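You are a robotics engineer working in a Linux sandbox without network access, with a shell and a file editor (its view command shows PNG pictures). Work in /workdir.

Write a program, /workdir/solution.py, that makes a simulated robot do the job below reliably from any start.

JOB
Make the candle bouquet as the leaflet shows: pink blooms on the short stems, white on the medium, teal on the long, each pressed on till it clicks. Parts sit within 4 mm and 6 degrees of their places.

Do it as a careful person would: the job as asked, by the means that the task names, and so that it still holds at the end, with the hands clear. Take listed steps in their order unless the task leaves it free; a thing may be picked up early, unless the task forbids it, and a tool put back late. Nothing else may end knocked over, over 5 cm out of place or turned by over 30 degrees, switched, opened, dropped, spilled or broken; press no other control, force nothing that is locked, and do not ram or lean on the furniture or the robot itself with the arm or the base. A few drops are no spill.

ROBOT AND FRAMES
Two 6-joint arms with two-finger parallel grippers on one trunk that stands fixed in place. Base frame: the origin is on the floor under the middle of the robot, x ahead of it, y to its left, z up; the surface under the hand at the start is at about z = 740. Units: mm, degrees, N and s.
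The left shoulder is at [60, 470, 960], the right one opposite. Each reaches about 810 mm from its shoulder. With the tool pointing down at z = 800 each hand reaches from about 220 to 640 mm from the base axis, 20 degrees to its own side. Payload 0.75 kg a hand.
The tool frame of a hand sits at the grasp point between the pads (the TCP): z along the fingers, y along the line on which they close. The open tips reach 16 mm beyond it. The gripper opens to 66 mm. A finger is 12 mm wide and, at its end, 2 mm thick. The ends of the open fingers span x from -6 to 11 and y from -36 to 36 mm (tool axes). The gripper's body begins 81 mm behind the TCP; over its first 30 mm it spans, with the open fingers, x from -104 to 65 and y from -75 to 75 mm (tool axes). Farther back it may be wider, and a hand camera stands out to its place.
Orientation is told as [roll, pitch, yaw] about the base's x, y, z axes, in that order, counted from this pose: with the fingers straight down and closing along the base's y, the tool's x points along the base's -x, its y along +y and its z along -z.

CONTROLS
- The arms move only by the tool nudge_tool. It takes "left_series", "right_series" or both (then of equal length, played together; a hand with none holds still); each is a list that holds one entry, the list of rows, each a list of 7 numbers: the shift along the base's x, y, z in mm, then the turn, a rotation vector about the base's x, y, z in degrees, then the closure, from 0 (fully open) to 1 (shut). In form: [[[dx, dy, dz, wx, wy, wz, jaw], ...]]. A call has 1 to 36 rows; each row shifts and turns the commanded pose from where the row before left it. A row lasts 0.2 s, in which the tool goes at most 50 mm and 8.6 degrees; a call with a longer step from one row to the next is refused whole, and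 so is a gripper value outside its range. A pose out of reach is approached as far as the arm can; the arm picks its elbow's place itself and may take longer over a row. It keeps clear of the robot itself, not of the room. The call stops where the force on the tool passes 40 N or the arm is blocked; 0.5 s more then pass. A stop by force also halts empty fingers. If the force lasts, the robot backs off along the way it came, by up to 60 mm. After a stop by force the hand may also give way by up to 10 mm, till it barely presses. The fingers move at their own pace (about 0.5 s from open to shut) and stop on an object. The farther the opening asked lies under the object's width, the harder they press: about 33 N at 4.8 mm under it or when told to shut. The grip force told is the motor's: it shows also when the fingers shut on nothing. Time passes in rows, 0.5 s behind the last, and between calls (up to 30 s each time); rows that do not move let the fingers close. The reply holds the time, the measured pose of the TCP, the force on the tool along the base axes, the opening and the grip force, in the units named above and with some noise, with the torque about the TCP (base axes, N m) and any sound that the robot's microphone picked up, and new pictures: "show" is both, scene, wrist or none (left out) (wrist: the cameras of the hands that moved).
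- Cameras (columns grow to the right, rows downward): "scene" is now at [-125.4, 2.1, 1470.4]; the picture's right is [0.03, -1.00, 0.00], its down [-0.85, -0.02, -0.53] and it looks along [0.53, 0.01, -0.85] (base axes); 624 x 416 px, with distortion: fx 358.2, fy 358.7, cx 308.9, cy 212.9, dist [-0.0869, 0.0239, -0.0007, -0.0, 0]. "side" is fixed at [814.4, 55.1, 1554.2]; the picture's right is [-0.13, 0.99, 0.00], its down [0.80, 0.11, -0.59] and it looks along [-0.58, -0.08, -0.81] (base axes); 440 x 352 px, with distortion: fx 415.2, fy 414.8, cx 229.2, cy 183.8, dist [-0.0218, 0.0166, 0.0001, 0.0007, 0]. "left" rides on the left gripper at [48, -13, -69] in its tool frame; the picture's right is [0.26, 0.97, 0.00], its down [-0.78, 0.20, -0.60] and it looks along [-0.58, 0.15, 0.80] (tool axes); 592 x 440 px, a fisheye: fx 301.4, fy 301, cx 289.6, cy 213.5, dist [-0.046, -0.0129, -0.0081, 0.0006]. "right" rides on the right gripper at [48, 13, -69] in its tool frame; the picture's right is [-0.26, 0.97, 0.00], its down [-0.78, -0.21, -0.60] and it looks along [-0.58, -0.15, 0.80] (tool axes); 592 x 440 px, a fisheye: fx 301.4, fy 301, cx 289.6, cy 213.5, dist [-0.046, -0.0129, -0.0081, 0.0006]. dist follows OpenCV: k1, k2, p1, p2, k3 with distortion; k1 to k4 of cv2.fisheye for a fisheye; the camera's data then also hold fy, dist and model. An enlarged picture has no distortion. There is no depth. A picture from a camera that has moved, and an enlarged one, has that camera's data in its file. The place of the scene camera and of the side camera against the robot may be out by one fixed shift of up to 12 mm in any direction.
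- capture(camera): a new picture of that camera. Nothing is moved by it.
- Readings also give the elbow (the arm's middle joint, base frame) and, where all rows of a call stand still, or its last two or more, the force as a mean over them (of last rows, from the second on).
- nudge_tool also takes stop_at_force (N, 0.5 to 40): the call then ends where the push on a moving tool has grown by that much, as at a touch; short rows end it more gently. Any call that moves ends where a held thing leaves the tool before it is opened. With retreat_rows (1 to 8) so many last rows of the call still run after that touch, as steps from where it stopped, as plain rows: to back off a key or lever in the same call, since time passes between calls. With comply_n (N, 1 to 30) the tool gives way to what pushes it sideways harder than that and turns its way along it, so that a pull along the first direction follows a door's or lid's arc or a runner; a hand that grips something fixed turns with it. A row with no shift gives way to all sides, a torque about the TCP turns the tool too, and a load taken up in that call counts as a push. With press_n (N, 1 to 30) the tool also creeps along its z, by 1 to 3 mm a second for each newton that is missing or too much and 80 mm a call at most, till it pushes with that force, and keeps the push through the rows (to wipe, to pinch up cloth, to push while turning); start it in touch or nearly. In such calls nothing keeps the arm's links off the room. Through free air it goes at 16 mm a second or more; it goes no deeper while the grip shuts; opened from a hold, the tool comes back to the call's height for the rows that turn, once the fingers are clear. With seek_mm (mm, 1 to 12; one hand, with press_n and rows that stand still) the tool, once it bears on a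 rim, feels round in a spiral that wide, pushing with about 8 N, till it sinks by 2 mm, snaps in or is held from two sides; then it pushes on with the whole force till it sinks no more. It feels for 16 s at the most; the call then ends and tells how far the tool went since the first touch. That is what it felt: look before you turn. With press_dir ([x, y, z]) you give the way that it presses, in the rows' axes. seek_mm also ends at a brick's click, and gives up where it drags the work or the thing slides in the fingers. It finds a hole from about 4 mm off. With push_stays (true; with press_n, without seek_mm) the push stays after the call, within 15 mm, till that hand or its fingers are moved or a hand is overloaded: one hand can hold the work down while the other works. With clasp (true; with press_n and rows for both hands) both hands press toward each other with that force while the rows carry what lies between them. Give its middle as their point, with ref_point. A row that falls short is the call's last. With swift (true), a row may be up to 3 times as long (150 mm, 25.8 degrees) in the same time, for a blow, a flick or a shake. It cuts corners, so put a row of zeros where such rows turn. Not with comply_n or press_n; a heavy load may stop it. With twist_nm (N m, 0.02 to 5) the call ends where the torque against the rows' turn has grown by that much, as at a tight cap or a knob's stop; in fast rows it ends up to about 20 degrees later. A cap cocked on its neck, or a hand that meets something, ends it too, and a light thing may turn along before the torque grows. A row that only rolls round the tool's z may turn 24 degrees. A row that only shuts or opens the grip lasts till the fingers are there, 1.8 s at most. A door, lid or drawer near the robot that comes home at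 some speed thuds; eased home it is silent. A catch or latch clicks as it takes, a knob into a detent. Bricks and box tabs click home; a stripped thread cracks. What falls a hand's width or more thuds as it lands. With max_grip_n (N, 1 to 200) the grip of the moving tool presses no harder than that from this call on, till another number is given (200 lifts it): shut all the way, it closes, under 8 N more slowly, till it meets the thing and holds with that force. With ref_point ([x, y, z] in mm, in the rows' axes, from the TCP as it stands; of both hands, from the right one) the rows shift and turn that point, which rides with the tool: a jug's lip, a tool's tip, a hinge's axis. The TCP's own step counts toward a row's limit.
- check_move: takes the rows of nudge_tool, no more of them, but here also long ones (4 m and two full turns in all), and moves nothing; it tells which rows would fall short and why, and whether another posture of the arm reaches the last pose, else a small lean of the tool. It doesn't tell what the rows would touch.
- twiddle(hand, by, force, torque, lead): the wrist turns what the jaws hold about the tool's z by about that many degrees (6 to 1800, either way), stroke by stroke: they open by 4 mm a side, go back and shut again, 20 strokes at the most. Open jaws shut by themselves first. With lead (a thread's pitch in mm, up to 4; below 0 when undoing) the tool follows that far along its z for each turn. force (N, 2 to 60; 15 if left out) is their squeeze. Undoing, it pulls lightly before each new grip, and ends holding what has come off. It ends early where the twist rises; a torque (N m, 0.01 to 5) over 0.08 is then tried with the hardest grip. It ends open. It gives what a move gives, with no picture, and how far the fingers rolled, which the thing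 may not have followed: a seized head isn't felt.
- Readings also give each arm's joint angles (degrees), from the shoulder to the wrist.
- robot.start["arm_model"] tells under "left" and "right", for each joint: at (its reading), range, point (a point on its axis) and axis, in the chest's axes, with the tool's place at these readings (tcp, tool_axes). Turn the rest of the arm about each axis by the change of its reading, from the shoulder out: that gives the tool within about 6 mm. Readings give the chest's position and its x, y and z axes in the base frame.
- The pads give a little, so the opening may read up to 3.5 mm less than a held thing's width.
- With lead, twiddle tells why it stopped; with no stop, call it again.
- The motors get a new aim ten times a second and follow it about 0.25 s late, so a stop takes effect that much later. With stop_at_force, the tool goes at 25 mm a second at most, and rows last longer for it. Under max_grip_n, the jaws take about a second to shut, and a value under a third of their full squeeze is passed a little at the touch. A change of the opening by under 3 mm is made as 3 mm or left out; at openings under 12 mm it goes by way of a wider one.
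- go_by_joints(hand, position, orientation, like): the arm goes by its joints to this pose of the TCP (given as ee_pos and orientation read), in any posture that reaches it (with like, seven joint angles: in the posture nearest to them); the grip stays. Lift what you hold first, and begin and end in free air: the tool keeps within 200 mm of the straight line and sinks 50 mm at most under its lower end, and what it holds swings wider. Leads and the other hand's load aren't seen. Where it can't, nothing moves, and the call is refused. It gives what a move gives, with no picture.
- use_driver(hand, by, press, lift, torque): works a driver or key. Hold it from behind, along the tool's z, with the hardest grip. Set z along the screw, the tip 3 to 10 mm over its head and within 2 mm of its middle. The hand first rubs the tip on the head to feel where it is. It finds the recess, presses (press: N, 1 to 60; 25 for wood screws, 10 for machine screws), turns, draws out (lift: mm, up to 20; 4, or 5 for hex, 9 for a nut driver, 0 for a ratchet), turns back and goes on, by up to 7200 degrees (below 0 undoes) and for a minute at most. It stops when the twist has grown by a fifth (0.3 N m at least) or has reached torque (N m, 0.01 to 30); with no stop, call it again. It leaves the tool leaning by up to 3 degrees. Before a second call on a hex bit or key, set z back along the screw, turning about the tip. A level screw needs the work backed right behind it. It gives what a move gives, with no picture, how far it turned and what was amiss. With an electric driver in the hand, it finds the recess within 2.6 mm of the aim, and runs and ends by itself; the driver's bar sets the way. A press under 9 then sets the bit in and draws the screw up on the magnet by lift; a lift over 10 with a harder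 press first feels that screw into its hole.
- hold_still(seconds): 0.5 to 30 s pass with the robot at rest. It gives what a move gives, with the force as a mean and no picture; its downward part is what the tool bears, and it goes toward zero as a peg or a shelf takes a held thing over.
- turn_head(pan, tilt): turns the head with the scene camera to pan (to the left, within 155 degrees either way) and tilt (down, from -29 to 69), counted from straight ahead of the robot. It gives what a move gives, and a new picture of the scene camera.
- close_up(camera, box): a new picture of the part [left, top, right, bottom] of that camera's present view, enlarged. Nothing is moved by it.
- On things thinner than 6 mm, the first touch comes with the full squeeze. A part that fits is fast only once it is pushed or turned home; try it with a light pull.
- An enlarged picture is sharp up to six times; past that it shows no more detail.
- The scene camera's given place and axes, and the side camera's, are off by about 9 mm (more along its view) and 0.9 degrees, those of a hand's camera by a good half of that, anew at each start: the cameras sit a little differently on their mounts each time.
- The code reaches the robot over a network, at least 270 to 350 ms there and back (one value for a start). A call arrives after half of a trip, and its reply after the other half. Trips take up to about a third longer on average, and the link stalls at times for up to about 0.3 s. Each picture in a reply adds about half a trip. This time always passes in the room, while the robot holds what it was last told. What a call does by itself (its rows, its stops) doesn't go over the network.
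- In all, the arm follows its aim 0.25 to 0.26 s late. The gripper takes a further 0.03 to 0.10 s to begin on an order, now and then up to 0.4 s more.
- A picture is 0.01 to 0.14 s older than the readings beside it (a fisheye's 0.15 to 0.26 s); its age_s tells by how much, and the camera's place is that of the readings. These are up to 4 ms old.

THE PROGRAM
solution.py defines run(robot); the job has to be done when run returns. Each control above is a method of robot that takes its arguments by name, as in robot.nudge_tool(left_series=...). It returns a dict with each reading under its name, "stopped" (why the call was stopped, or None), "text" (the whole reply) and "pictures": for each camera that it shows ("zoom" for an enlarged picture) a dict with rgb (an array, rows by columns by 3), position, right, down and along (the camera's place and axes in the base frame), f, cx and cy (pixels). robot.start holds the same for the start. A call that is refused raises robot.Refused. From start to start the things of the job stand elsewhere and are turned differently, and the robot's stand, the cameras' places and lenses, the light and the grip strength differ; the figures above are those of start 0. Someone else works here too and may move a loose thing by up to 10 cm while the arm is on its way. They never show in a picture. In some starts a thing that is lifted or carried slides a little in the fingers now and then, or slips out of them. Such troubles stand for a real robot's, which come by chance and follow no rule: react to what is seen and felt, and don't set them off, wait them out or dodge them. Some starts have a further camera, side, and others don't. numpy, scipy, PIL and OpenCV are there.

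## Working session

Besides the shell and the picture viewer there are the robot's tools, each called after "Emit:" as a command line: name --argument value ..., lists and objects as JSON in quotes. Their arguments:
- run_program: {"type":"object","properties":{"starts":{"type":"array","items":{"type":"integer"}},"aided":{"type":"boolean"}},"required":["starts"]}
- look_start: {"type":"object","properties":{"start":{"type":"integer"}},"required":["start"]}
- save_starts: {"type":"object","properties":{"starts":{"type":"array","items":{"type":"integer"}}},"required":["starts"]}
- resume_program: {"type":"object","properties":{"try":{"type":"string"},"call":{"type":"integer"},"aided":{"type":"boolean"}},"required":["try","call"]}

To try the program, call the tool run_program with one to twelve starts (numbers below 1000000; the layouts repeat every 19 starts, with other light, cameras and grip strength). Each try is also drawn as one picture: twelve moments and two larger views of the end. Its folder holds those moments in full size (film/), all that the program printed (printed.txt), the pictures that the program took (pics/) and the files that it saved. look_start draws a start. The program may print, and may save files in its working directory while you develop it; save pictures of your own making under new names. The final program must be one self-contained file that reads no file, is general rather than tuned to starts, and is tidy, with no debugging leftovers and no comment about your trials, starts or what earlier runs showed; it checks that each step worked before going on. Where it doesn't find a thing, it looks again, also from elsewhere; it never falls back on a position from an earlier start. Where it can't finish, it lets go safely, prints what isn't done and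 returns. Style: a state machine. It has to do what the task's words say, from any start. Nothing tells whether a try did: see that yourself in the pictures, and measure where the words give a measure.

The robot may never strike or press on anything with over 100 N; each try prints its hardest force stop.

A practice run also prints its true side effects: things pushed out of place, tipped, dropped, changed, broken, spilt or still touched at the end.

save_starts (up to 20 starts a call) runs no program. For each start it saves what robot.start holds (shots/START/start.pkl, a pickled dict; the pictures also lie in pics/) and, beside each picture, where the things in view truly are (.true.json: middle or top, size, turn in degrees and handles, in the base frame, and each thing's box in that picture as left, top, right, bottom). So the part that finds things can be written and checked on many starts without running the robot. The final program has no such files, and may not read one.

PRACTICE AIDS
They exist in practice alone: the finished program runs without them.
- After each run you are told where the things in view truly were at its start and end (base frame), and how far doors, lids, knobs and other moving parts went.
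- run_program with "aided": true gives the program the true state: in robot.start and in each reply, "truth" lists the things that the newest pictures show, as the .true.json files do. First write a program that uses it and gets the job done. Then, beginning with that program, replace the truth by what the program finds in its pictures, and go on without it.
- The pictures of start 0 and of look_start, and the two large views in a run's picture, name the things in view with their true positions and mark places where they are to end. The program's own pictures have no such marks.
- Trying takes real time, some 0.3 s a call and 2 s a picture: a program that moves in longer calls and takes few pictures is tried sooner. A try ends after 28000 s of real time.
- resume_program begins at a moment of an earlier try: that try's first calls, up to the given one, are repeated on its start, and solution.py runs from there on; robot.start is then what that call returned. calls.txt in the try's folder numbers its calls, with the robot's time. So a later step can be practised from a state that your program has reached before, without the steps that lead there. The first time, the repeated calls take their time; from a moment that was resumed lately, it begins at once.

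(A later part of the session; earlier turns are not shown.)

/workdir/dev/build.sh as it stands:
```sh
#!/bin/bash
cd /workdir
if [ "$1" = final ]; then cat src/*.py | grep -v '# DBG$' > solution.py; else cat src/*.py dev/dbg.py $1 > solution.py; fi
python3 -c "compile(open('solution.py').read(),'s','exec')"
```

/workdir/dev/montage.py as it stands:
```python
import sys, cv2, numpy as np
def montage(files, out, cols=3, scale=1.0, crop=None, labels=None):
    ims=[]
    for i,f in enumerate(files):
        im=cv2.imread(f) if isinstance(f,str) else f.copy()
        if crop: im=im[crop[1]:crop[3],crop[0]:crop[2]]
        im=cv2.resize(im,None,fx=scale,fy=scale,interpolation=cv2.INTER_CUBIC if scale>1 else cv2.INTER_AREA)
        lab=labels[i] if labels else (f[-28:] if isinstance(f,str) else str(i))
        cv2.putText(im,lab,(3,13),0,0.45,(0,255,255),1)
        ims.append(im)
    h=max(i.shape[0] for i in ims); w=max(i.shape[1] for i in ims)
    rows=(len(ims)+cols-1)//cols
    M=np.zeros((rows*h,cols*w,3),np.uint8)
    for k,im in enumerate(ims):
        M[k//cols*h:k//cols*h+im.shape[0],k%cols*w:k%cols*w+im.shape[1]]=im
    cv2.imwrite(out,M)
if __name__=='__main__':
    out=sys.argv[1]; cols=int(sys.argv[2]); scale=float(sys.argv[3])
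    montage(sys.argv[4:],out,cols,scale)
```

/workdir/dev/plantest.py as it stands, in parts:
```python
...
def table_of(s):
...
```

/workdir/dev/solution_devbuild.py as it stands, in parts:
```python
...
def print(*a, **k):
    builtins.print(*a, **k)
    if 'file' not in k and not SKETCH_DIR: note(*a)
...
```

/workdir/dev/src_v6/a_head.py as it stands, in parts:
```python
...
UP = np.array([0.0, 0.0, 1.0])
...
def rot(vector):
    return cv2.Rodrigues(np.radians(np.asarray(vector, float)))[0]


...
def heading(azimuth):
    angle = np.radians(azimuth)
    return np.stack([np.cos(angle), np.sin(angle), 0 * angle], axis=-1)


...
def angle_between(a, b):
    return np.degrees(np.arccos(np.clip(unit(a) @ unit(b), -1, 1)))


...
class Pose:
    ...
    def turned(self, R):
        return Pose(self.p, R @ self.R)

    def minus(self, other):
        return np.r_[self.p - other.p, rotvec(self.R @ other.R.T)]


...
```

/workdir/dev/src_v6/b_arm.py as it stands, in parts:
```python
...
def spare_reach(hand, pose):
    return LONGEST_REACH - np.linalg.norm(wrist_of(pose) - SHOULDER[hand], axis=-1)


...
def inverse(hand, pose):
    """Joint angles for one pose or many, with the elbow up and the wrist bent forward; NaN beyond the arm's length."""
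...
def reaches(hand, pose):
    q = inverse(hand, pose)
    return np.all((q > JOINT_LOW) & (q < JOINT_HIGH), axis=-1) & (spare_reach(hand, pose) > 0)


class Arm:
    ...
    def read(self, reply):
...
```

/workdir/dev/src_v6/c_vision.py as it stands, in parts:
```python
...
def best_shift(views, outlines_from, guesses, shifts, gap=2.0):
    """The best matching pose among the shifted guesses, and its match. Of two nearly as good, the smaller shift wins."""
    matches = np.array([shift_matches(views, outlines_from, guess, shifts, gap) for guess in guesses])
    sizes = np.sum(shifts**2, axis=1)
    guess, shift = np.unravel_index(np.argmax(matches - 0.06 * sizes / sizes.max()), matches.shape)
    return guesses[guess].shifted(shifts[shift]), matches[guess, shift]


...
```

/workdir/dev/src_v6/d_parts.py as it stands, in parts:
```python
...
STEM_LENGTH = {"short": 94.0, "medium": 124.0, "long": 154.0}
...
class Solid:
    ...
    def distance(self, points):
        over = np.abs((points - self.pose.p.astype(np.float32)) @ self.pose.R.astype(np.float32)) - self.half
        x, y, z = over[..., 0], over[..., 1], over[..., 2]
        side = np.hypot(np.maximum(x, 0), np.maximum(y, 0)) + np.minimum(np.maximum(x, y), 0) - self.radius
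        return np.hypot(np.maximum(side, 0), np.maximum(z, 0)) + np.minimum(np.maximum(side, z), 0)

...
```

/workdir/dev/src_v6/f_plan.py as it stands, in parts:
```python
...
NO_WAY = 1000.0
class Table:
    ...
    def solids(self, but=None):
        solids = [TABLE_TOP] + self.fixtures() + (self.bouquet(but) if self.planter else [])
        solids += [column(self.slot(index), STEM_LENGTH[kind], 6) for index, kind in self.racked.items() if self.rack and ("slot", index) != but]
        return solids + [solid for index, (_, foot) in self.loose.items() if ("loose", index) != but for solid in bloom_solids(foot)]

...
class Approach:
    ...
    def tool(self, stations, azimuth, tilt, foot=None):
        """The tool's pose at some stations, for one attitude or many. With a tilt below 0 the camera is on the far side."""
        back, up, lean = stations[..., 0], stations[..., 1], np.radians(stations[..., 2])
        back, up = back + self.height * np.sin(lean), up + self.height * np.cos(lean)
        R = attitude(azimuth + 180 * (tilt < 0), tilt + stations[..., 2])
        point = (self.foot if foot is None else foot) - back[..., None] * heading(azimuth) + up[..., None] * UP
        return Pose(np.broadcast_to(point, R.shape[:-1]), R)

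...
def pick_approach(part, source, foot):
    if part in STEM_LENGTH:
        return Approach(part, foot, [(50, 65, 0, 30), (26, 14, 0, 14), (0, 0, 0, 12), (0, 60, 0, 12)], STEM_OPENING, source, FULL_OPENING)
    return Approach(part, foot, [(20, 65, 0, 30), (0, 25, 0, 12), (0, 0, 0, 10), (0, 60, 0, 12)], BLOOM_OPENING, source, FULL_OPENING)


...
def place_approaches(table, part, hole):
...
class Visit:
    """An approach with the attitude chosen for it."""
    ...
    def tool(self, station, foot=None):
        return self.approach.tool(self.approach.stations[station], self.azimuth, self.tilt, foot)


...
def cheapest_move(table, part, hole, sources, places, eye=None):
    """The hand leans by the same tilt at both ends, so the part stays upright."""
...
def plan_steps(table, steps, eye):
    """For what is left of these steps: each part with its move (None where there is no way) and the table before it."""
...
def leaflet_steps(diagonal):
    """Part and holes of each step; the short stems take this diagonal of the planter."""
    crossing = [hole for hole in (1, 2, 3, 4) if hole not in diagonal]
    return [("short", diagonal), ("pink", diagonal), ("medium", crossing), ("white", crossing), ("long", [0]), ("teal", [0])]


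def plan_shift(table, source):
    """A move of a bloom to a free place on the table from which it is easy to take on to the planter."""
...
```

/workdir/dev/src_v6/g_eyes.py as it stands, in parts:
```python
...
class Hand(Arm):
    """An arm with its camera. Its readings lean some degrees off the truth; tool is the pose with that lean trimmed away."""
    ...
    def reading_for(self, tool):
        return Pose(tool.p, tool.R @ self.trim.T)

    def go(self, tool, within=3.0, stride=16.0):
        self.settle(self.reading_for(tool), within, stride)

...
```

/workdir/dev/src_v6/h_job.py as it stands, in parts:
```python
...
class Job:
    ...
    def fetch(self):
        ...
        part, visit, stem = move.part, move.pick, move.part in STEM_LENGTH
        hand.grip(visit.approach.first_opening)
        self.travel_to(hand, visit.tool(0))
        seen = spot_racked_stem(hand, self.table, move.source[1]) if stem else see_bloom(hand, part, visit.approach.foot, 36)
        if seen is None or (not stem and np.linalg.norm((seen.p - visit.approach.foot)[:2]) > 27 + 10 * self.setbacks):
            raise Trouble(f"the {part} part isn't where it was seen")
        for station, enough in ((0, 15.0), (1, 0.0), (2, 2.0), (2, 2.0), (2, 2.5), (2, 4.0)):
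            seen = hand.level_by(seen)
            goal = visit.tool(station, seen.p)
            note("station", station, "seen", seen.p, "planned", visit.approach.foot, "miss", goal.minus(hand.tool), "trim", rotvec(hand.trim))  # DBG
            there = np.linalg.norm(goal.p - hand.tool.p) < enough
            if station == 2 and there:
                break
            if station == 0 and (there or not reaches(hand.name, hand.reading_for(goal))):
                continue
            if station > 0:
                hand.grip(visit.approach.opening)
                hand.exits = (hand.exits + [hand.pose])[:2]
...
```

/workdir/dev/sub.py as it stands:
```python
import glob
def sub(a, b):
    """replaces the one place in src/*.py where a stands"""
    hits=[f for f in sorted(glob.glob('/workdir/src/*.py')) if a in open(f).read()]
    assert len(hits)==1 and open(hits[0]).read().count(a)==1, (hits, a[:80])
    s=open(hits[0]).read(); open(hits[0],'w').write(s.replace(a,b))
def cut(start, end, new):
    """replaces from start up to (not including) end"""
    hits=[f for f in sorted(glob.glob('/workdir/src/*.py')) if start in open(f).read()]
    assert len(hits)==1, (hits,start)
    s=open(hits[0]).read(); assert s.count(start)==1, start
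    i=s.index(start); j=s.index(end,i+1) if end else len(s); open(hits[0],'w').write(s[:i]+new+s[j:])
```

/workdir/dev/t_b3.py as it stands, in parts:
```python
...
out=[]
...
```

```bash
cd /workdir && python3 - <<'E'
exec(open('/workdir/dev/sub.py').read())
sub("np.argmax(matches - 0.06 * sizes / sizes.max())","np.argmax(matches - 0.06 * sizes / max(sizes.max(), 1.0))")
sub('''    def go(self, tool, within=3.0, stride=16.0):''','''    def eased(self, tool, azimuth):
        """This pose, with the fingers leaning a little more toward azimuth if the arm's length needs it."""
        poses = [tool.turned(rot(-more * heading(azimuth + 90))) for more in range(10)]
        return next((pose for pose in poses if reaches(self.name, self.reading_for(pose))), tool)

    def go(self, tool, within=3.0, stride=16.0):''')
sub("            goal = visit.tool(station, seen.p)\n","            goal = hand.eased(visit.tool(station, seen.p), visit.azimuth)\n")
E
python3 - <<'E'
exec(open('/workdir/dev/an2.py').read())
np.set_printoptions(precision=1,suppress=True)
h=Hand.__new__(Hand); h.name='left'; h.trim=rot([-3.83,1.38,1.58])
a=pick_approach('pink',('loose',2),np.array([560,9.5,746.8])); v=Visit(a,-77.13,35.)
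for st in (0,1,2):
    t=v.tool(st); e=h.eased(t,v.azimuth)
    print(st,inverse('left',h.reading_for(t)),inverse('left',h.reading_for(e)),np.linalg.norm(e.minus(t)),spare_reach('left',h.reading_for(e)),angle_between(e.R[:,2],-UP))
E
cat dev/plantest.py
```

```text
0 [ 33.8  59.2  44.1  33.3  55.9 -56.9] [ 33.8  59.2  44.1  33.3  55.9 -56.9] 0.0 7.9149288614878515 34.999999999999986
1 [ 35.1  68.6  33.1  32.3  56.6 -54.5] [ 34.6  66.6  38.4  36.9  52.6 -59.4] 2.999999999999998 0.09091240271027345 37.99999999999999
2 [ 35.1  71.4  32.2  33.   54.9 -55.8] [ 34.1  68.2  41.6  43.2  48.  -66.3] 5.999999999999998 4.277760923283267 41.0
exec(open('/workdir/dev/an2.py').read())
import time
def table_of(s):
    T={}
    for f in glob.glob(f'/workdir/shots/{s}/pics/*.true.json'):
        for t in json.load(open(f))['things']: T[(t['name'].split()[0],tuple(t['centre']))]=t
    g=lambda n:sorted([t for k,t in T.items() if k[0]==n],key=lambda t:t['centre'][0])
    tb=Table(); b=g('planter')[0]; tb.planter=Pose([*b['centre'][:2],800],rot([0,0,b['yaw']]))
    tb.rack=Pose([*g('short')[0]['centre'][:2],745])
    if g('bouquet'): l=g('bouquet')[0]; tb.leaflet=Pose([*l['centre'][:2],740],rot([0,0,l['yaw']+90]))@Pose([-96,0,0])
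    tb.loose=dict(enumerate((c,np.array([*t['centre'][:2],740.])) for c in ('pink','white','teal') for t in g(c)))
    return tb
eye=np.array([-125,0,1470.])
def one(s):
    tb=table_of(s); t0=time.time(); plan=min((plan_steps(tb,leaflet_steps(d),eye) for d in ([1,3],[2,4])),key=plan_cost); t1=time.time(); out=f'{s} {t1-t0:.0f}s '
    for part,m,state in plan:
        if m is None:
            out+=f'| {part} NONE '
            for src in state.sources(part):
                if src[0]=='loose':
                    k=plan_shift(tb,src); out+=f'[shift {k.hand} {k.pick.tilt} {k.pick.azimuth:.0f} c{k.cost:.0f} {k.place.approach.foot[:2]}]' if k else '[no shift]'
            continue
        out+=f"|{part[0]}{m.hand[0].upper()}{m.pick.tilt:.0f} {m.pick.azimuth:.0f}>{m.place.azimuth:.0f} c{m.cost:.0f}{'d%d'%-m.place.approach.stations[2][1] if part in STEM_LENGTH else ''}"
        if part in STEM_LENGTH:
            st=copy.deepcopy(state); st.take(m.source)
            w=plan_watch(OTHER[m.hand],st.solids()+[x for k in (0,2,4) for x in arm_solids(m.hand,m.place.tool(k))],m.place.approach.foot+np.outer([8,20,35,50],UP),[eye],[],30)
            out+=f" w{azimuth_of(np.cross(w.R[:,1],UP)):.0f}/{angle_between(w.R[:,2],-UP):.0f}" [:0] if w else ' NOWATCH'
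    return out
if __name__=='__main__':
    from multiprocessing import Pool
    for o in Pool(os.cpu_count()).map(one,range(19)): print(o)
```

```bash
cd /workdir && cat > dev/plantest2.py <<'E'
"""each bloom displaced at random at its turn: is there still a way?"""
src=open('/workdir/dev/plantest.py').read().split("if __name__")[0]; exec(src)
def note(*a): pass
def one2(s):
    rng=np.random.default_rng(s); tb=table_of(s); plan=min((plan_steps(tb,leaflet_steps(d),eye) for d in ([1,3],[2,4])),key=plan_cost); out=[]
    for part,m,state in plan:
        if part in STEM_LENGTH or m is None: continue
        for k in range(6):
            st=copy.deepcopy(state); c,f=st.loose[m.source[1]]
            for _ in range(100):
                g=f+rng.uniform(40,100)*heading(rng.uniform(0,360))
                gap=min(so.distance(g+10*UP) for so in st.solids(m.source)[1:])-23
                if gap>float(sys.argv[1]): break
            st.loose[m.source[1]]=(c,g)
            mv=cheapest_move(st,part,m.hole,{m.source:g},place_approaches(st,part,m.hole)); cost=mv.cost if mv else NO_WAY
            sh=plan_shift(st,m.source) if cost>7 else None
            out.append((s,part,g[:2].round(),round(float(gap)),round(cost,1),sh and round(sh.cost,1)))
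    return out
if __name__=='__main__':
    from multiprocessing import Pool
    R=sum(Pool(2).map(one2,range(19)),[])
    print(len(R),'direct<=7',sum(r[4]<=7 for r in R))
    for r in R:
        if min(r[4],r[5] or NO_WAY)>12: print(*r)
E
time python3 dev/plantest2.py 15
```

```text
570 direct<=7 558
2 white [564. -22.] 35 1000.0 None
2 white [564. -24.] 35 1000.0 None
4 white [524.  38.] 31 1000.0 None
4 white [626.  13.] 57 1000.0 None
4 white [655.  47.] 35 1000.0 None
4 white [641.   6.] 66 1000.0 None
5 teal [ 227. -421.] 20 1000.0 None
16 white [ 223. -375.] 16 1000.0 25.9
17 pink [514.  45.] 16 18.3 18.9
real	2m9.623s
user	4m3.084s
sys	0m2.083s
```

```bash
cd /workdir && dev/build.sh && cp -r src dev/src_v7
```

```text
(no output)
```

Emit:
run_program --starts '[59,63,64,65,66,67,68,69,70,71,72,73]' --aided true

```text
start 59: the program ran to its end; ended at 947 s after 533 calls; force stops 2, the hardest at 40 N; side effects: none; picture: runs/031_start59/film.png
truly, at the start (base frame, mm): planter block middle [443.0, -61.0, 770.0], turned 86.0 degrees; short stem middle [360.0, 160.0, 792.0], turned -90.0 degrees; short stem middle [405.0, 160.0, 792.0], turned -90.0 degrees; medium stem middle [449.0, 160.0, 807.0], turned -90.0 degrees; medium stem middle [496.0, 161.0, 807.0], turned -90.0 degrees; long stem middle [542.0, 159.0, 822.0], turned -90.0 degrees; pink bloom candle middle [558.0, 10.0, 753.0], turned -102.0 degrees; pink bloom candle middle [460.0, -272.0, 753.0], turned 138.0 degrees; white bloom candle middle [400.0, 49.0, 753.0], turned 100.0 degrees; white bloom candle middle [576.0, -63.0, 753.0], turned 86.0 degrees; teal bloom candle middle [313.0, -206.0, 753.0], turned -66.0 degrees; bouquet leaflet middle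 [739.0, -27.0, 873.0], turned -97.0 degrees
truly, at the end (base frame, mm): planter block middle [443.0, -61.0, 770.0], turned 86.0 degrees; short stem middle [405.0, -94.0, 807.0], turned -89.0 degrees; short stem middle [482.0, -27.0, 807.0], turned -97.0 degrees; medium stem middle [475.0, -99.0, 822.0], turned -118.0 degrees; medium stem middle [409.0, -22.0, 822.0], turned -93.0 degrees; long stem middle [443.0, -62.0, 837.0], turned -58.0 degrees; pink bloom candle middle [406.0, -93.0, 858.0], turned -95.0 degrees; pink bloom candle middle [483.0, -28.0, 858.0], turned 177.0 degrees; white bloom candle middle [408.0, -20.0, 888.0], turned 128.0 degrees; white bloom candle middle [474.0, -99.0, 888.0], turned 22.0 degrees; teal bloom candle middle [442.0, -64.0, 918.0], turned -113.0 degrees
Trouble: the fingers don't come to rest round the pink part
Trouble: the left arm's move ended early: stopped in row 5 (left hand): the force on the tool passed its limit at 40 N (the readings are from after the stop); the commanded pose is now the measured one
Trouble: the left arm's move ended early: stopped in row 4 (left hand): the held thing left the tool; the commanded pose is now the measured one
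Trouble: the left arm's move ended early: stopped in row 5 (left hand): the force on the tool passed its limit at 40 N (the readings are from after the stop); the commanded pose is now the measured one
Trouble: the left arm's move ended early: stopped in row 4 (left hand): the held thing left the tool; the commanded pose is now the measured one
The bouquet is finished.
cpu 82 calls 533 time 942.8

start 63: the program ran to its end; ended at 813 s after 451 calls; force stops 0; side effects: none; picture: runs/031_start63/film.png
truly, at the start (base frame, mm): planter block middle [360.0, -80.0, 770.0], turned -90.0 degrees; short stem middle [260.0, 110.0, 792.0], turned -90.0 degrees; short stem middle [305.0, 110.0, 792.0], turned -90.0 degrees; medium stem middle [349.0, 110.0, 807.0], turned -90.0 degrees; medium stem middle [396.0, 111.0, 807.0], turned -90.0 degrees; long stem middle [442.0, 109.0, 822.0], turned -90.0 degrees; pink bloom candle middle [269.0, -193.0, 753.0], turned 39.0 degrees; pink bloom candle middle [310.0, -293.0, 753.0], turned 16.0 degrees; white bloom candle middle [480.0, -72.0, 753.0], turned 104.0 degrees; white bloom candle middle [405.0, -374.0, 753.0], turned -26.0 degrees; teal bloom candle middle [388.0, 29.0, 753.0], turned -80.0 degrees; bouquet leaflet middle [665.0, -59.0, 873.0], turned -90.0 degrees
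truly, at the end (base frame, mm): planter block middle [360.0, -80.0, 770.0], turned -90.0 degrees; short stem middle [395.0, -45.0, 807.0], turned 169.0 degrees; short stem middle [323.0, -117.0, 807.0], turned -83.0 degrees; medium stem middle [324.0, -43.0, 822.0], turned -76.0 degrees; medium stem middle [395.0, -117.0, 822.0], turned -76.0 degrees; long stem middle [361.0, -80.0, 837.0], turned -83.0 degrees; pink bloom candle middle [322.0, -117.0, 858.0], turned -41.0 degrees; pink bloom candle middle [395.0, -46.0, 858.0], turned -20.0 degrees; white bloom candle middle [394.0, -118.0, 888.0], turned 60.0 degrees; white bloom candle middle [326.0, -42.0, 888.0], turned 24.0 degrees; teal bloom candle middle [363.0, -79.0, 918.0], turned -72.0 degrees
The bouquet is finished.
cpu 83 calls 451 time 808.9

start 64: the program ran to its end; ended at 814 s after 461 calls; force stops 0; side effects: none; picture: runs/031_start64/film.png
truly, at the start (base frame, mm): planter block middle [455.0, 58.0, 770.0], turned 6.0 degrees; short stem middle [360.0, 210.0, 792.0], turned -90.0 degrees; short stem middle [405.0, 210.0, 792.0], turned -90.0 degrees; medium stem middle [449.0, 210.0, 807.0], turned -90.0 degrees; medium stem middle [496.0, 211.0, 807.0], turned -90.0 degrees; long stem middle [542.0, 209.0, 822.0], turned -90.0 degrees; pink bloom candle middle [293.0, -184.0, 753.0], turned -55.0 degrees; pink bloom candle middle [508.0, -75.0, 753.0], turned 13.0 degrees; white bloom candle middle [434.0, -159.0, 753.0], turned 110.0 degrees; white bloom candle middle [355.0, -269.0, 753.0], turned 65.0 degrees; teal bloom candle middle [483.0, -267.0, 753.0], turned -134.0 degrees
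truly, at the end (base frame, mm): planter block middle [455.0, 58.0, 770.0], turned 6.0 degrees; short stem middle [422.0, 19.0, 807.0], turned -97.0 degrees; short stem middle [487.0, 98.0, 807.0], turned -84.0 degrees; medium stem middle [415.0, 89.0, 822.0], turned -97.0 degrees; medium stem middle [496.0, 26.0, 822.0], turned -95.0 degrees; long stem middle [454.0, 57.0, 837.0], turned -87.0 degrees; pink bloom candle middle [488.0, 99.0, 858.0], turned -40.0 degrees; pink bloom candle middle [421.0, 18.0, 858.0], turned 50.0 degrees; white bloom candle middle [497.0, 25.0, 888.0], turned 155.0 degrees; white bloom candle middle [414.0, 88.0, 888.0], turned 118.0 degrees; teal bloom candle middle [454.0, 55.0, 918.0], turned -71.0 degrees
The bouquet is finished.
cpu 70 calls 461 time 809.9

start 65: the program ran to its end; ended at 753 s after 421 calls; force stops 0; side effects: none; picture: runs/031_start65/film.png
truly, at the start (base frame, mm): planter block middle [422.0, 13.0, 770.0], turned 94.0 degrees; short stem middle [310.0, 260.0, 792.0], turned -90.0 degrees; short stem middle [355.0, 260.0, 792.0], turned -90.0 degrees; medium stem middle [399.0, 260.0, 807.0], turned -90.0 degrees; medium stem middle [445.0, 261.0, 807.0], turned -90.0 degrees; long stem middle [492.0, 259.0, 822.0], turned -90.0 degrees; pink bloom candle middle [313.0, 182.0, 753.0], turned -96.0 degrees; pink bloom candle middle [327.0, -131.0, 753.0], turned -139.0 degrees; white bloom candle middle [448.0, 149.0, 753.0], turned 145.0 degrees; white bloom candle middle [410.0, -223.0, 753.0], turned 92.0 degrees; teal bloom candle middle [288.0, 31.0, 753.0], turned 47.0 degrees; bouquet leaflet middle [700.0, 92.0, 873.0], turned -72.0 degrees
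truly, at the end (base frame, mm): planter block middle [422.0, 13.0, 770.0], turned 94.0 degrees; short stem middle [387.0, -25.0, 807.0], turned -99.0 degrees; short stem middle [455.0, 52.0, 807.0], turned -94.0 degrees; medium stem middle [383.0, 48.0, 822.0], turned -111.0 degrees; medium stem middle [459.0, -20.0, 822.0], turned -97.0 degrees; long stem middle [422.0, 12.0, 837.0], turned -82.0 degrees; pink bloom candle middle [455.0, 54.0, 858.0], turned -29.0 degrees; pink bloom candle middle [386.0, -24.0, 858.0], turned -143.0 degrees; white bloom candle middle [382.0, 49.0, 888.0], turned 83.0 degrees; white bloom candle middle [457.0, -20.0, 888.0], turned 120.0 degrees; teal bloom candle middle [424.0, 12.0, 918.0], turned 30.0 degrees; silicone plug middle [500.0, -613.0, 753.0], turned -90.0 degrees
The bouquet is finished.
cpu 68 calls 421 time 748.9

start 66: the program ran to its end; ended at 750 s after 437 calls; force stops 0; side effects: none; picture: runs/031_start66/film.png
truly, at the start (base frame, mm): planter block middle [403.0, -5.0, 770.0], turned -7.0 degrees; short stem middle [360.0, 160.0, 792.0], turned -90.0 degrees; short stem middle [405.0, 160.0, 792.0], turned -90.0 degrees; medium stem middle [449.0, 160.0, 807.0], turned -90.0 degrees; medium stem middle [496.0, 161.0, 807.0], turned -90.0 degrees; long stem middle [542.0, 159.0, 822.0], turned -90.0 degrees; pink bloom candle middle [325.0, -294.0, 753.0], turned -165.0 degrees; pink bloom candle middle [423.0, -210.0, 753.0], turned -55.0 degrees; white bloom candle middle [558.0, -89.0, 753.0], turned 80.0 degrees; white bloom candle middle [568.0, -181.0, 753.0], turned 89.0 degrees; teal bloom candle middle [435.0, -303.0, 753.0], turned 113.0 degrees; bouquet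 leaflet middle [762.0, -23.0, 873.0], turned -98.0 degrees
truly, at the end (base frame, mm): planter block middle [403.0, -5.0, 770.0], turned -7.0 degrees; short stem middle [362.0, -37.0, 807.0], turned -100.0 degrees; short stem middle [443.0, 26.0, 807.0], turned -88.0 degrees; medium stem middle [371.0, 35.0, 822.0], turned -99.0 degrees; medium stem middle [433.0, -44.0, 822.0], turned -108.0 degrees; long stem middle [403.0, -6.0, 837.0], turned -123.0 degrees; pink bloom candle middle [443.0, 25.0, 858.0], turned 178.0 degrees; pink bloom candle middle [361.0, -38.0, 858.0], turned -27.0 degrees; white bloom candle middle [369.0, 34.0, 888.0], turned 81.0 degrees; white bloom candle middle [432.0, -44.0, 888.0], turned 139.0 degrees; teal bloom candle middle [402.0, -7.0, 918.0], turned 163.0 degrees
The bouquet is finished.
cpu 72 calls 437 time 746.8

start 67: the program ran to its end; ended at 779 s after 448 calls; force stops 0; side effects: none; picture: runs/031_start67/film.png
truly, at the start (base frame, mm): planter block middle [421.0, 66.0, 770.0], turned -9.0 degrees; short stem middle [260.0, 260.0, 792.0], turned -90.0 degrees; short stem middle [305.0, 260.0, 792.0], turned -90.0 degrees; medium stem middle [349.0, 260.0, 807.0], turned -90.0 degrees; medium stem middle [395.0, 261.0, 807.0], turned -90.0 degrees; long stem middle [442.0, 259.0, 822.0], turned -90.0 degrees; pink bloom candle middle [218.0, 154.0, 753.0], turned -109.0 degrees; pink bloom candle middle [264.0, 1.0, 753.0], turned 20.0 degrees; white bloom candle middle [373.0, -198.0, 753.0], turned 41.0 degrees; white bloom candle middle [263.0, -131.0, 753.0], turned -23.0 degrees; teal bloom candle middle [411.0, -80.0, 753.0], turned -136.0 degrees; bouquet leaflet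 middle [651.0, 136.0, 873.0], turned -82.0 degrees
truly, at the end (base frame, mm): planter block middle [421.0, 66.0, 770.0], turned -9.0 degrees; short stem middle [463.0, 96.0, 807.0], turned -84.0 degrees; short stem middle [380.0, 35.0, 807.0], turned -102.0 degrees; medium stem middle [391.0, 107.0, 822.0], turned -101.0 degrees; medium stem middle [451.0, 26.0, 822.0], turned -58.0 degrees; long stem middle [421.0, 67.0, 837.0], turned -93.0 degrees; pink bloom candle middle [463.0, 95.0, 858.0], turned -27.0 degrees; pink bloom candle middle [380.0, 34.0, 858.0], turned -24.0 degrees; white bloom candle middle [391.0, 107.0, 888.0], turned 91.0 degrees; white bloom candle middle [449.0, 27.0, 888.0], turned 34.0 degrees; teal bloom candle middle [420.0, 67.0, 918.0], turned -94.0 degrees; silicone plug middle [450.0, -613.0, 753.0], turned -90.0 degrees; silicone plug middle [522.0, -613.0, 753.0], turned -90.0 degrees; silicone plug middle [450.0, -685.0, 753.0], turned -90.0 degrees
The bouquet is finished.
cpu 70 calls 448 time 774.9

start 68: the program ran to its end; ended at 825 s after 462 calls; force stops 0; side effects: none; picture: runs/031_start68/film.png
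truly, at the start (base frame, mm): planter block middle [393.0, 165.0, 770.0], turned -87.0 degrees; short stem middle [310.0, 260.0, 792.0], turned -90.0 degrees; short stem middle [355.0, 260.0, 792.0], turned -90.0 degrees; medium stem middle [399.0, 260.0, 807.0], turned -90.0 degrees; medium stem middle [445.0, 261.0, 807.0], turned -90.0 degrees; long stem middle [492.0, 259.0, 822.0], turned -90.0 degrees; pink bloom candle middle [272.0, 119.0, 753.0], turned 57.0 degrees; pink bloom candle middle [465.0, -46.0, 753.0], turned -68.0 degrees; white bloom candle middle [296.0, 4.0, 753.0], turned 78.0 degrees; white bloom candle middle [351.0, -90.0, 753.0], turned -46.0 degrees; teal bloom candle middle [500.0, -220.0, 753.0], turned -62.0 degrees; bouquet leaflet middle [698.0, 136.0, 873.0], turned -85.0 degrees
truly, at the end (base frame, mm): planter block middle [392.0, 165.0, 770.0], turned -87.0 degrees; short stem middle [426.0, 203.0, 807.0], turned 13.0 degrees; short stem middle [358.0, 127.0, 807.0], turned -103.0 degrees; medium stem middle [354.0, 200.0, 822.0], turned -99.0 degrees; medium stem middle [429.0, 131.0, 822.0], turned -93.0 degrees; long stem middle [393.0, 164.0, 837.0], turned -87.0 degrees; pink bloom candle middle [358.0, 125.0, 858.0], turned 31.0 degrees; pink bloom candle middle [425.0, 205.0, 858.0], turned -73.0 degrees; white bloom candle middle [427.0, 131.0, 888.0], turned 134.0 degrees; white bloom candle middle [352.0, 201.0, 888.0], turned -31.0 degrees; teal bloom candle middle [395.0, 163.0, 918.0], turned -54.0 degrees; silicone plug middle [500.0, -613.0, 753.0], turned -90.0 degrees
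Trouble: the teal part isn't where it was seen
The bouquet is finished.
cpu 73 calls 462 time 821.3

start 69: the program ran to its end; ended at 847 s after 461 calls; force stops 0; side effects: none; picture: runs/031_start69/film.png
truly, at the start (base frame, mm): planter block middle [403.0, 31.0, 770.0], turned -88.0 degrees; short stem middle [310.0, 260.0, 792.0], turned -90.0 degrees; short stem middle [355.0, 260.0, 792.0], turned -90.0 degrees; medium stem middle [399.0, 260.0, 807.0], turned -90.0 degrees; medium stem middle [445.0, 261.0, 807.0], turned -90.0 degrees; long stem middle [492.0, 259.0, 822.0], turned -90.0 degrees; pink bloom candle middle [284.0, -44.0, 753.0], turned -3.0 degrees; pink bloom candle middle [396.0, -154.0, 753.0], turned -100.0 degrees; white bloom candle middle [388.0, 163.0, 753.0], turned -133.0 degrees; white bloom candle middle [315.0, -116.0, 753.0], turned 177.0 degrees; teal bloom candle middle [514.0, -110.0, 753.0], turned 156.0 degrees; bouquet leaflet middle [685.0, 130.0, 873.0], turned -85.0 degrees
truly, at the end (base frame, mm): planter block middle [403.0, 31.0, 770.0], turned -88.0 degrees; short stem middle [437.0, 68.0, 807.0], turned -102.0 degrees; short stem middle [369.0, -6.0, 807.0], turned -110.0 degrees; medium stem middle [366.0, 66.0, 822.0], turned -113.0 degrees; medium stem middle [441.0, -5.0, 822.0], turned -101.0 degrees; long stem middle [402.0, 32.0, 837.0], turned -81.0 degrees; pink bloom candle middle [370.0, -6.0, 858.0], turned -68.0 degrees; pink bloom candle middle [436.0, 68.0, 858.0], turned -131.0 degrees; white bloom candle middle [367.0, 67.0, 888.0], turned 156.0 degrees; white bloom candle middle [442.0, -6.0, 888.0], turned 168.0 degrees; teal bloom candle middle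 [402.0, 34.0, 918.0], turned 140.0 degrees; silicone plug middle [500.0, -613.0, 753.0], turned -90.0 degrees
Trouble: the pink part isn't where it was seen
The bouquet is finished.
cpu 76 calls 461 time 842.8

start 70: the program ran to its end; ended at 824 s after 446 calls; force stops 0; side effects: none; picture: runs/031_start70/film.png
truly, at the start (base frame, mm): planter block middle [495.0, -102.0, 770.0], turned 26.0 degrees; short stem middle [360.0, 110.0, 792.0], turned -90.0 degrees; short stem middle [405.0, 110.0, 792.0], turned -90.0 degrees; medium stem middle [449.0, 110.0, 807.0], turned -90.0 degrees; medium stem middle [496.0, 111.0, 807.0], turned -90.0 degrees; long stem middle [542.0, 109.0, 822.0], turned -90.0 degrees; pink bloom candle middle [356.0, -279.0, 753.0], turned -89.0 degrees; pink bloom candle middle [551.0, -266.0, 753.0], turned -165.0 degrees; white bloom candle middle [475.0, -272.0, 753.0], turned 68.0 degrees; white bloom candle middle [322.0, -386.0, 753.0], turned 128.0 degrees; teal bloom candle middle [451.0, -371.0, 753.0], turned 109.0 degrees
truly, at the end (base frame, mm): planter block middle [495.0, -102.0, 770.0], turned 26.0 degrees; short stem middle [544.0, -118.0, 807.0], turned -97.0 degrees; short stem middle [446.0, -87.0, 807.0], turned -85.0 degrees; medium stem middle [479.0, -151.0, 822.0], turned -60.0 degrees; medium stem middle [512.0, -54.0, 822.0], turned -80.0 degrees; long stem middle [494.0, -101.0, 837.0], turned -84.0 degrees; pink bloom candle middle [445.0, -88.0, 858.0], turned -75.0 degrees; pink bloom candle middle [545.0, -118.0, 858.0], turned -115.0 degrees; white bloom candle middle [514.0, -53.0, 888.0], turned 109.0 degrees; white bloom candle middle [480.0, -153.0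, 888.0], turned 80.0 degrees; teal bloom candle middle [493.0, -99.0, 918.0], turned 175.0 degrees
The bouquet is finished.
cpu 72 calls 446 time 819.4

start 71: the program ran to its end; ended at 804 s after 433 calls; force stops 0; side effects: none; picture: runs/031_start71/film.png
truly, at the start (base frame, mm): planter block middle [312.0, -85.0, 770.0], turned -46.0 degrees; short stem middle [310.0, 160.0, 792.0], turned -90.0 degrees; short stem middle [355.0, 160.0, 792.0], turned -90.0 degrees; medium stem middle [399.0, 160.0, 807.0], turned -90.0 degrees; medium stem middle [445.0, 161.0, 807.0], turned -90.0 degrees; long stem middle [492.0, 159.0, 822.0], turned -90.0 degrees; pink bloom candle middle [461.0, 63.0, 753.0], turned 13.0 degrees; pink bloom candle middle [446.0, -121.0, 753.0], turned 30.0 degrees; white bloom candle middle [618.0, -258.0, 753.0], turned -176.0 degrees; white bloom candle middle [296.0, -248.0, 753.0], turned -34.0 degrees; teal bloom candle middle [405.0, -218.0, 753.0], turned 54.0 degrees; bouquet leaflet middle [687.0, 17.0, 873.0], turned -80.0 degrees
truly, at the end (base frame, mm): planter block middle [313.0, -85.0, 770.0], turned -46.0 degrees; short stem middle [261.0, -85.0, 807.0], turned -50.0 degrees; short stem middle [363.0, -86.0, 807.0], turned -97.0 degrees; medium stem middle [311.0, -137.0, 822.0], turned -106.0 degrees; medium stem middle [313.0, -34.0, 822.0], turned -104.0 degrees; long stem middle [313.0, -86.0, 837.0], turned -126.0 degrees; pink bloom candle middle [260.0, -85.0, 858.0], turned -9.0 degrees; pink bloom candle middle [362.0, -85.0, 858.0], turned 28.0 degrees; white bloom candle middle [313.0, -32.0, 888.0], turned -132.0 degrees; white bloom candle middle [310.0, -138.0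, 888.0], turned -69.0 degrees; teal bloom candle middle [313.0, -86.0, 918.0], turned 19.0 degrees
Trouble: the white part isn't where it was seen
The bouquet is finished.
cpu 86 calls 433 time 800.5

start 72: the program ran to its end; ended at 784 s after 441 calls; force stops 0; side effects: none; picture: runs/031_start72/film.png
truly, at the start (base frame, mm): planter block middle [548.0, -65.0, 770.0], turned -24.0 degrees; short stem middle [410.0, 110.0, 792.0], turned -90.0 degrees; short stem middle [455.0, 110.0, 792.0], turned -90.0 degrees; medium stem middle [499.0, 110.0, 807.0], turned -90.0 degrees; medium stem middle [546.0, 111.0, 807.0], turned -90.0 degrees; long stem middle [592.0, 109.0, 822.0], turned -90.0 degrees; pink bloom candle middle [370.0, -10.0, 753.0], turned 130.0 degrees; pink bloom candle middle [624.0, -223.0, 753.0], turned 173.0 degrees; white bloom candle middle [419.0, -126.0, 753.0], turned 102.0 degrees; white bloom candle middle [422.0, -251.0, 753.0], turned 105.0 degrees; teal bloom candle middle [508.0, -285.0, 753.0], turned -136.0 degrees; bouquet leaflet middle [780.0, -51.0, 873.0], turned -89.0 degrees
truly, at the end (base frame, mm): planter block middle [548.0, -65.0, 770.0], turned -24.0 degrees; short stem middle [595.0, -48.0, 807.0], turned -72.0 degrees; short stem middle [500.0, -84.0, 807.0], turned -61.0 degrees; medium stem middle [566.0, -113.0, 822.0], turned -106.0 degrees; medium stem middle [529.0, -18.0, 822.0], turned -88.0 degrees; long stem middle [547.0, -66.0, 837.0], turned -89.0 degrees; pink bloom candle middle [594.0, -48.0, 858.0], turned 158.0 degrees; pink bloom candle middle [500.0, -85.0, 858.0], turned -155.0 degrees; white bloom candle middle [566.0, -113.0, 888.0], turned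 128.0 degrees; white bloom candle middle [528.0, -19.0, 888.0], turned 87.0 degrees; teal bloom candle middle [546.0, -68.0, 918.0], turned -84.0 degrees
The bouquet is finished.
cpu 67 calls 441 time 779.6

start 73: the program ran to its end; ended at 800 s after 448 calls; force stops 0; side effects: none; picture: runs/031_start73/film.png
truly, at the start (base frame, mm): planter block middle [289.0, -103.0, 770.0], turned 77.0 degrees; short stem middle [310.0, 60.0, 792.0], turned -90.0 degrees; short stem middle [355.0, 60.0, 792.0], turned -90.0 degrees; medium stem middle [399.0, 60.0, 807.0], turned -90.0 degrees; medium stem middle [446.0, 61.0, 807.0], turned -90.0 degrees; long stem middle [492.0, 59.0, 822.0], turned -90.0 degrees; pink bloom candle middle [496.0, -289.0, 753.0], turned -94.0 degrees; pink bloom candle middle [486.0, -419.0, 753.0], turned 167.0 degrees; white bloom candle middle [352.0, -270.0, 753.0], turned 84.0 degrees; white bloom candle middle [306.0, -363.0, 753.0], turned -29.0 degrees; teal bloom candle middle [438.0, -9.0, 753.0], turned 131.0 degrees; bouquet leaflet middle [675.0, -87.0, 873.0], turned -100.0 degrees
truly, at the end (base frame, mm): planter block middle [289.0, -103.0, 770.0], turned 77.0 degrees; short stem middle [246.0, -130.0, 807.0], turned 18.0 degrees; short stem middle [331.0, -76.0, 807.0], turned -38.0 degrees; medium stem middle [314.0, -146.0, 822.0], turned -54.0 degrees; medium stem middle [262.0, -59.0, 822.0], turned -108.0 degrees; long stem middle [288.0, -102.0, 837.0], turned -112.0 degrees; pink bloom candle middle [330.0, -76.0, 858.0], turned 6.0 degrees; pink bloom candle middle [247.0, -131.0, 858.0], turned -139.0 degrees; white bloom candle middle [313.0, -146.0, 888.0], turned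 101.0 degrees; white bloom candle middle [262.0, -57.0, 888.0], turned -39.0 degrees; teal bloom candle middle [288.0, -100.0, 918.0], turned 108.0 degrees
The bouquet is finished.
cpu 86 calls 448 time 796.1
```

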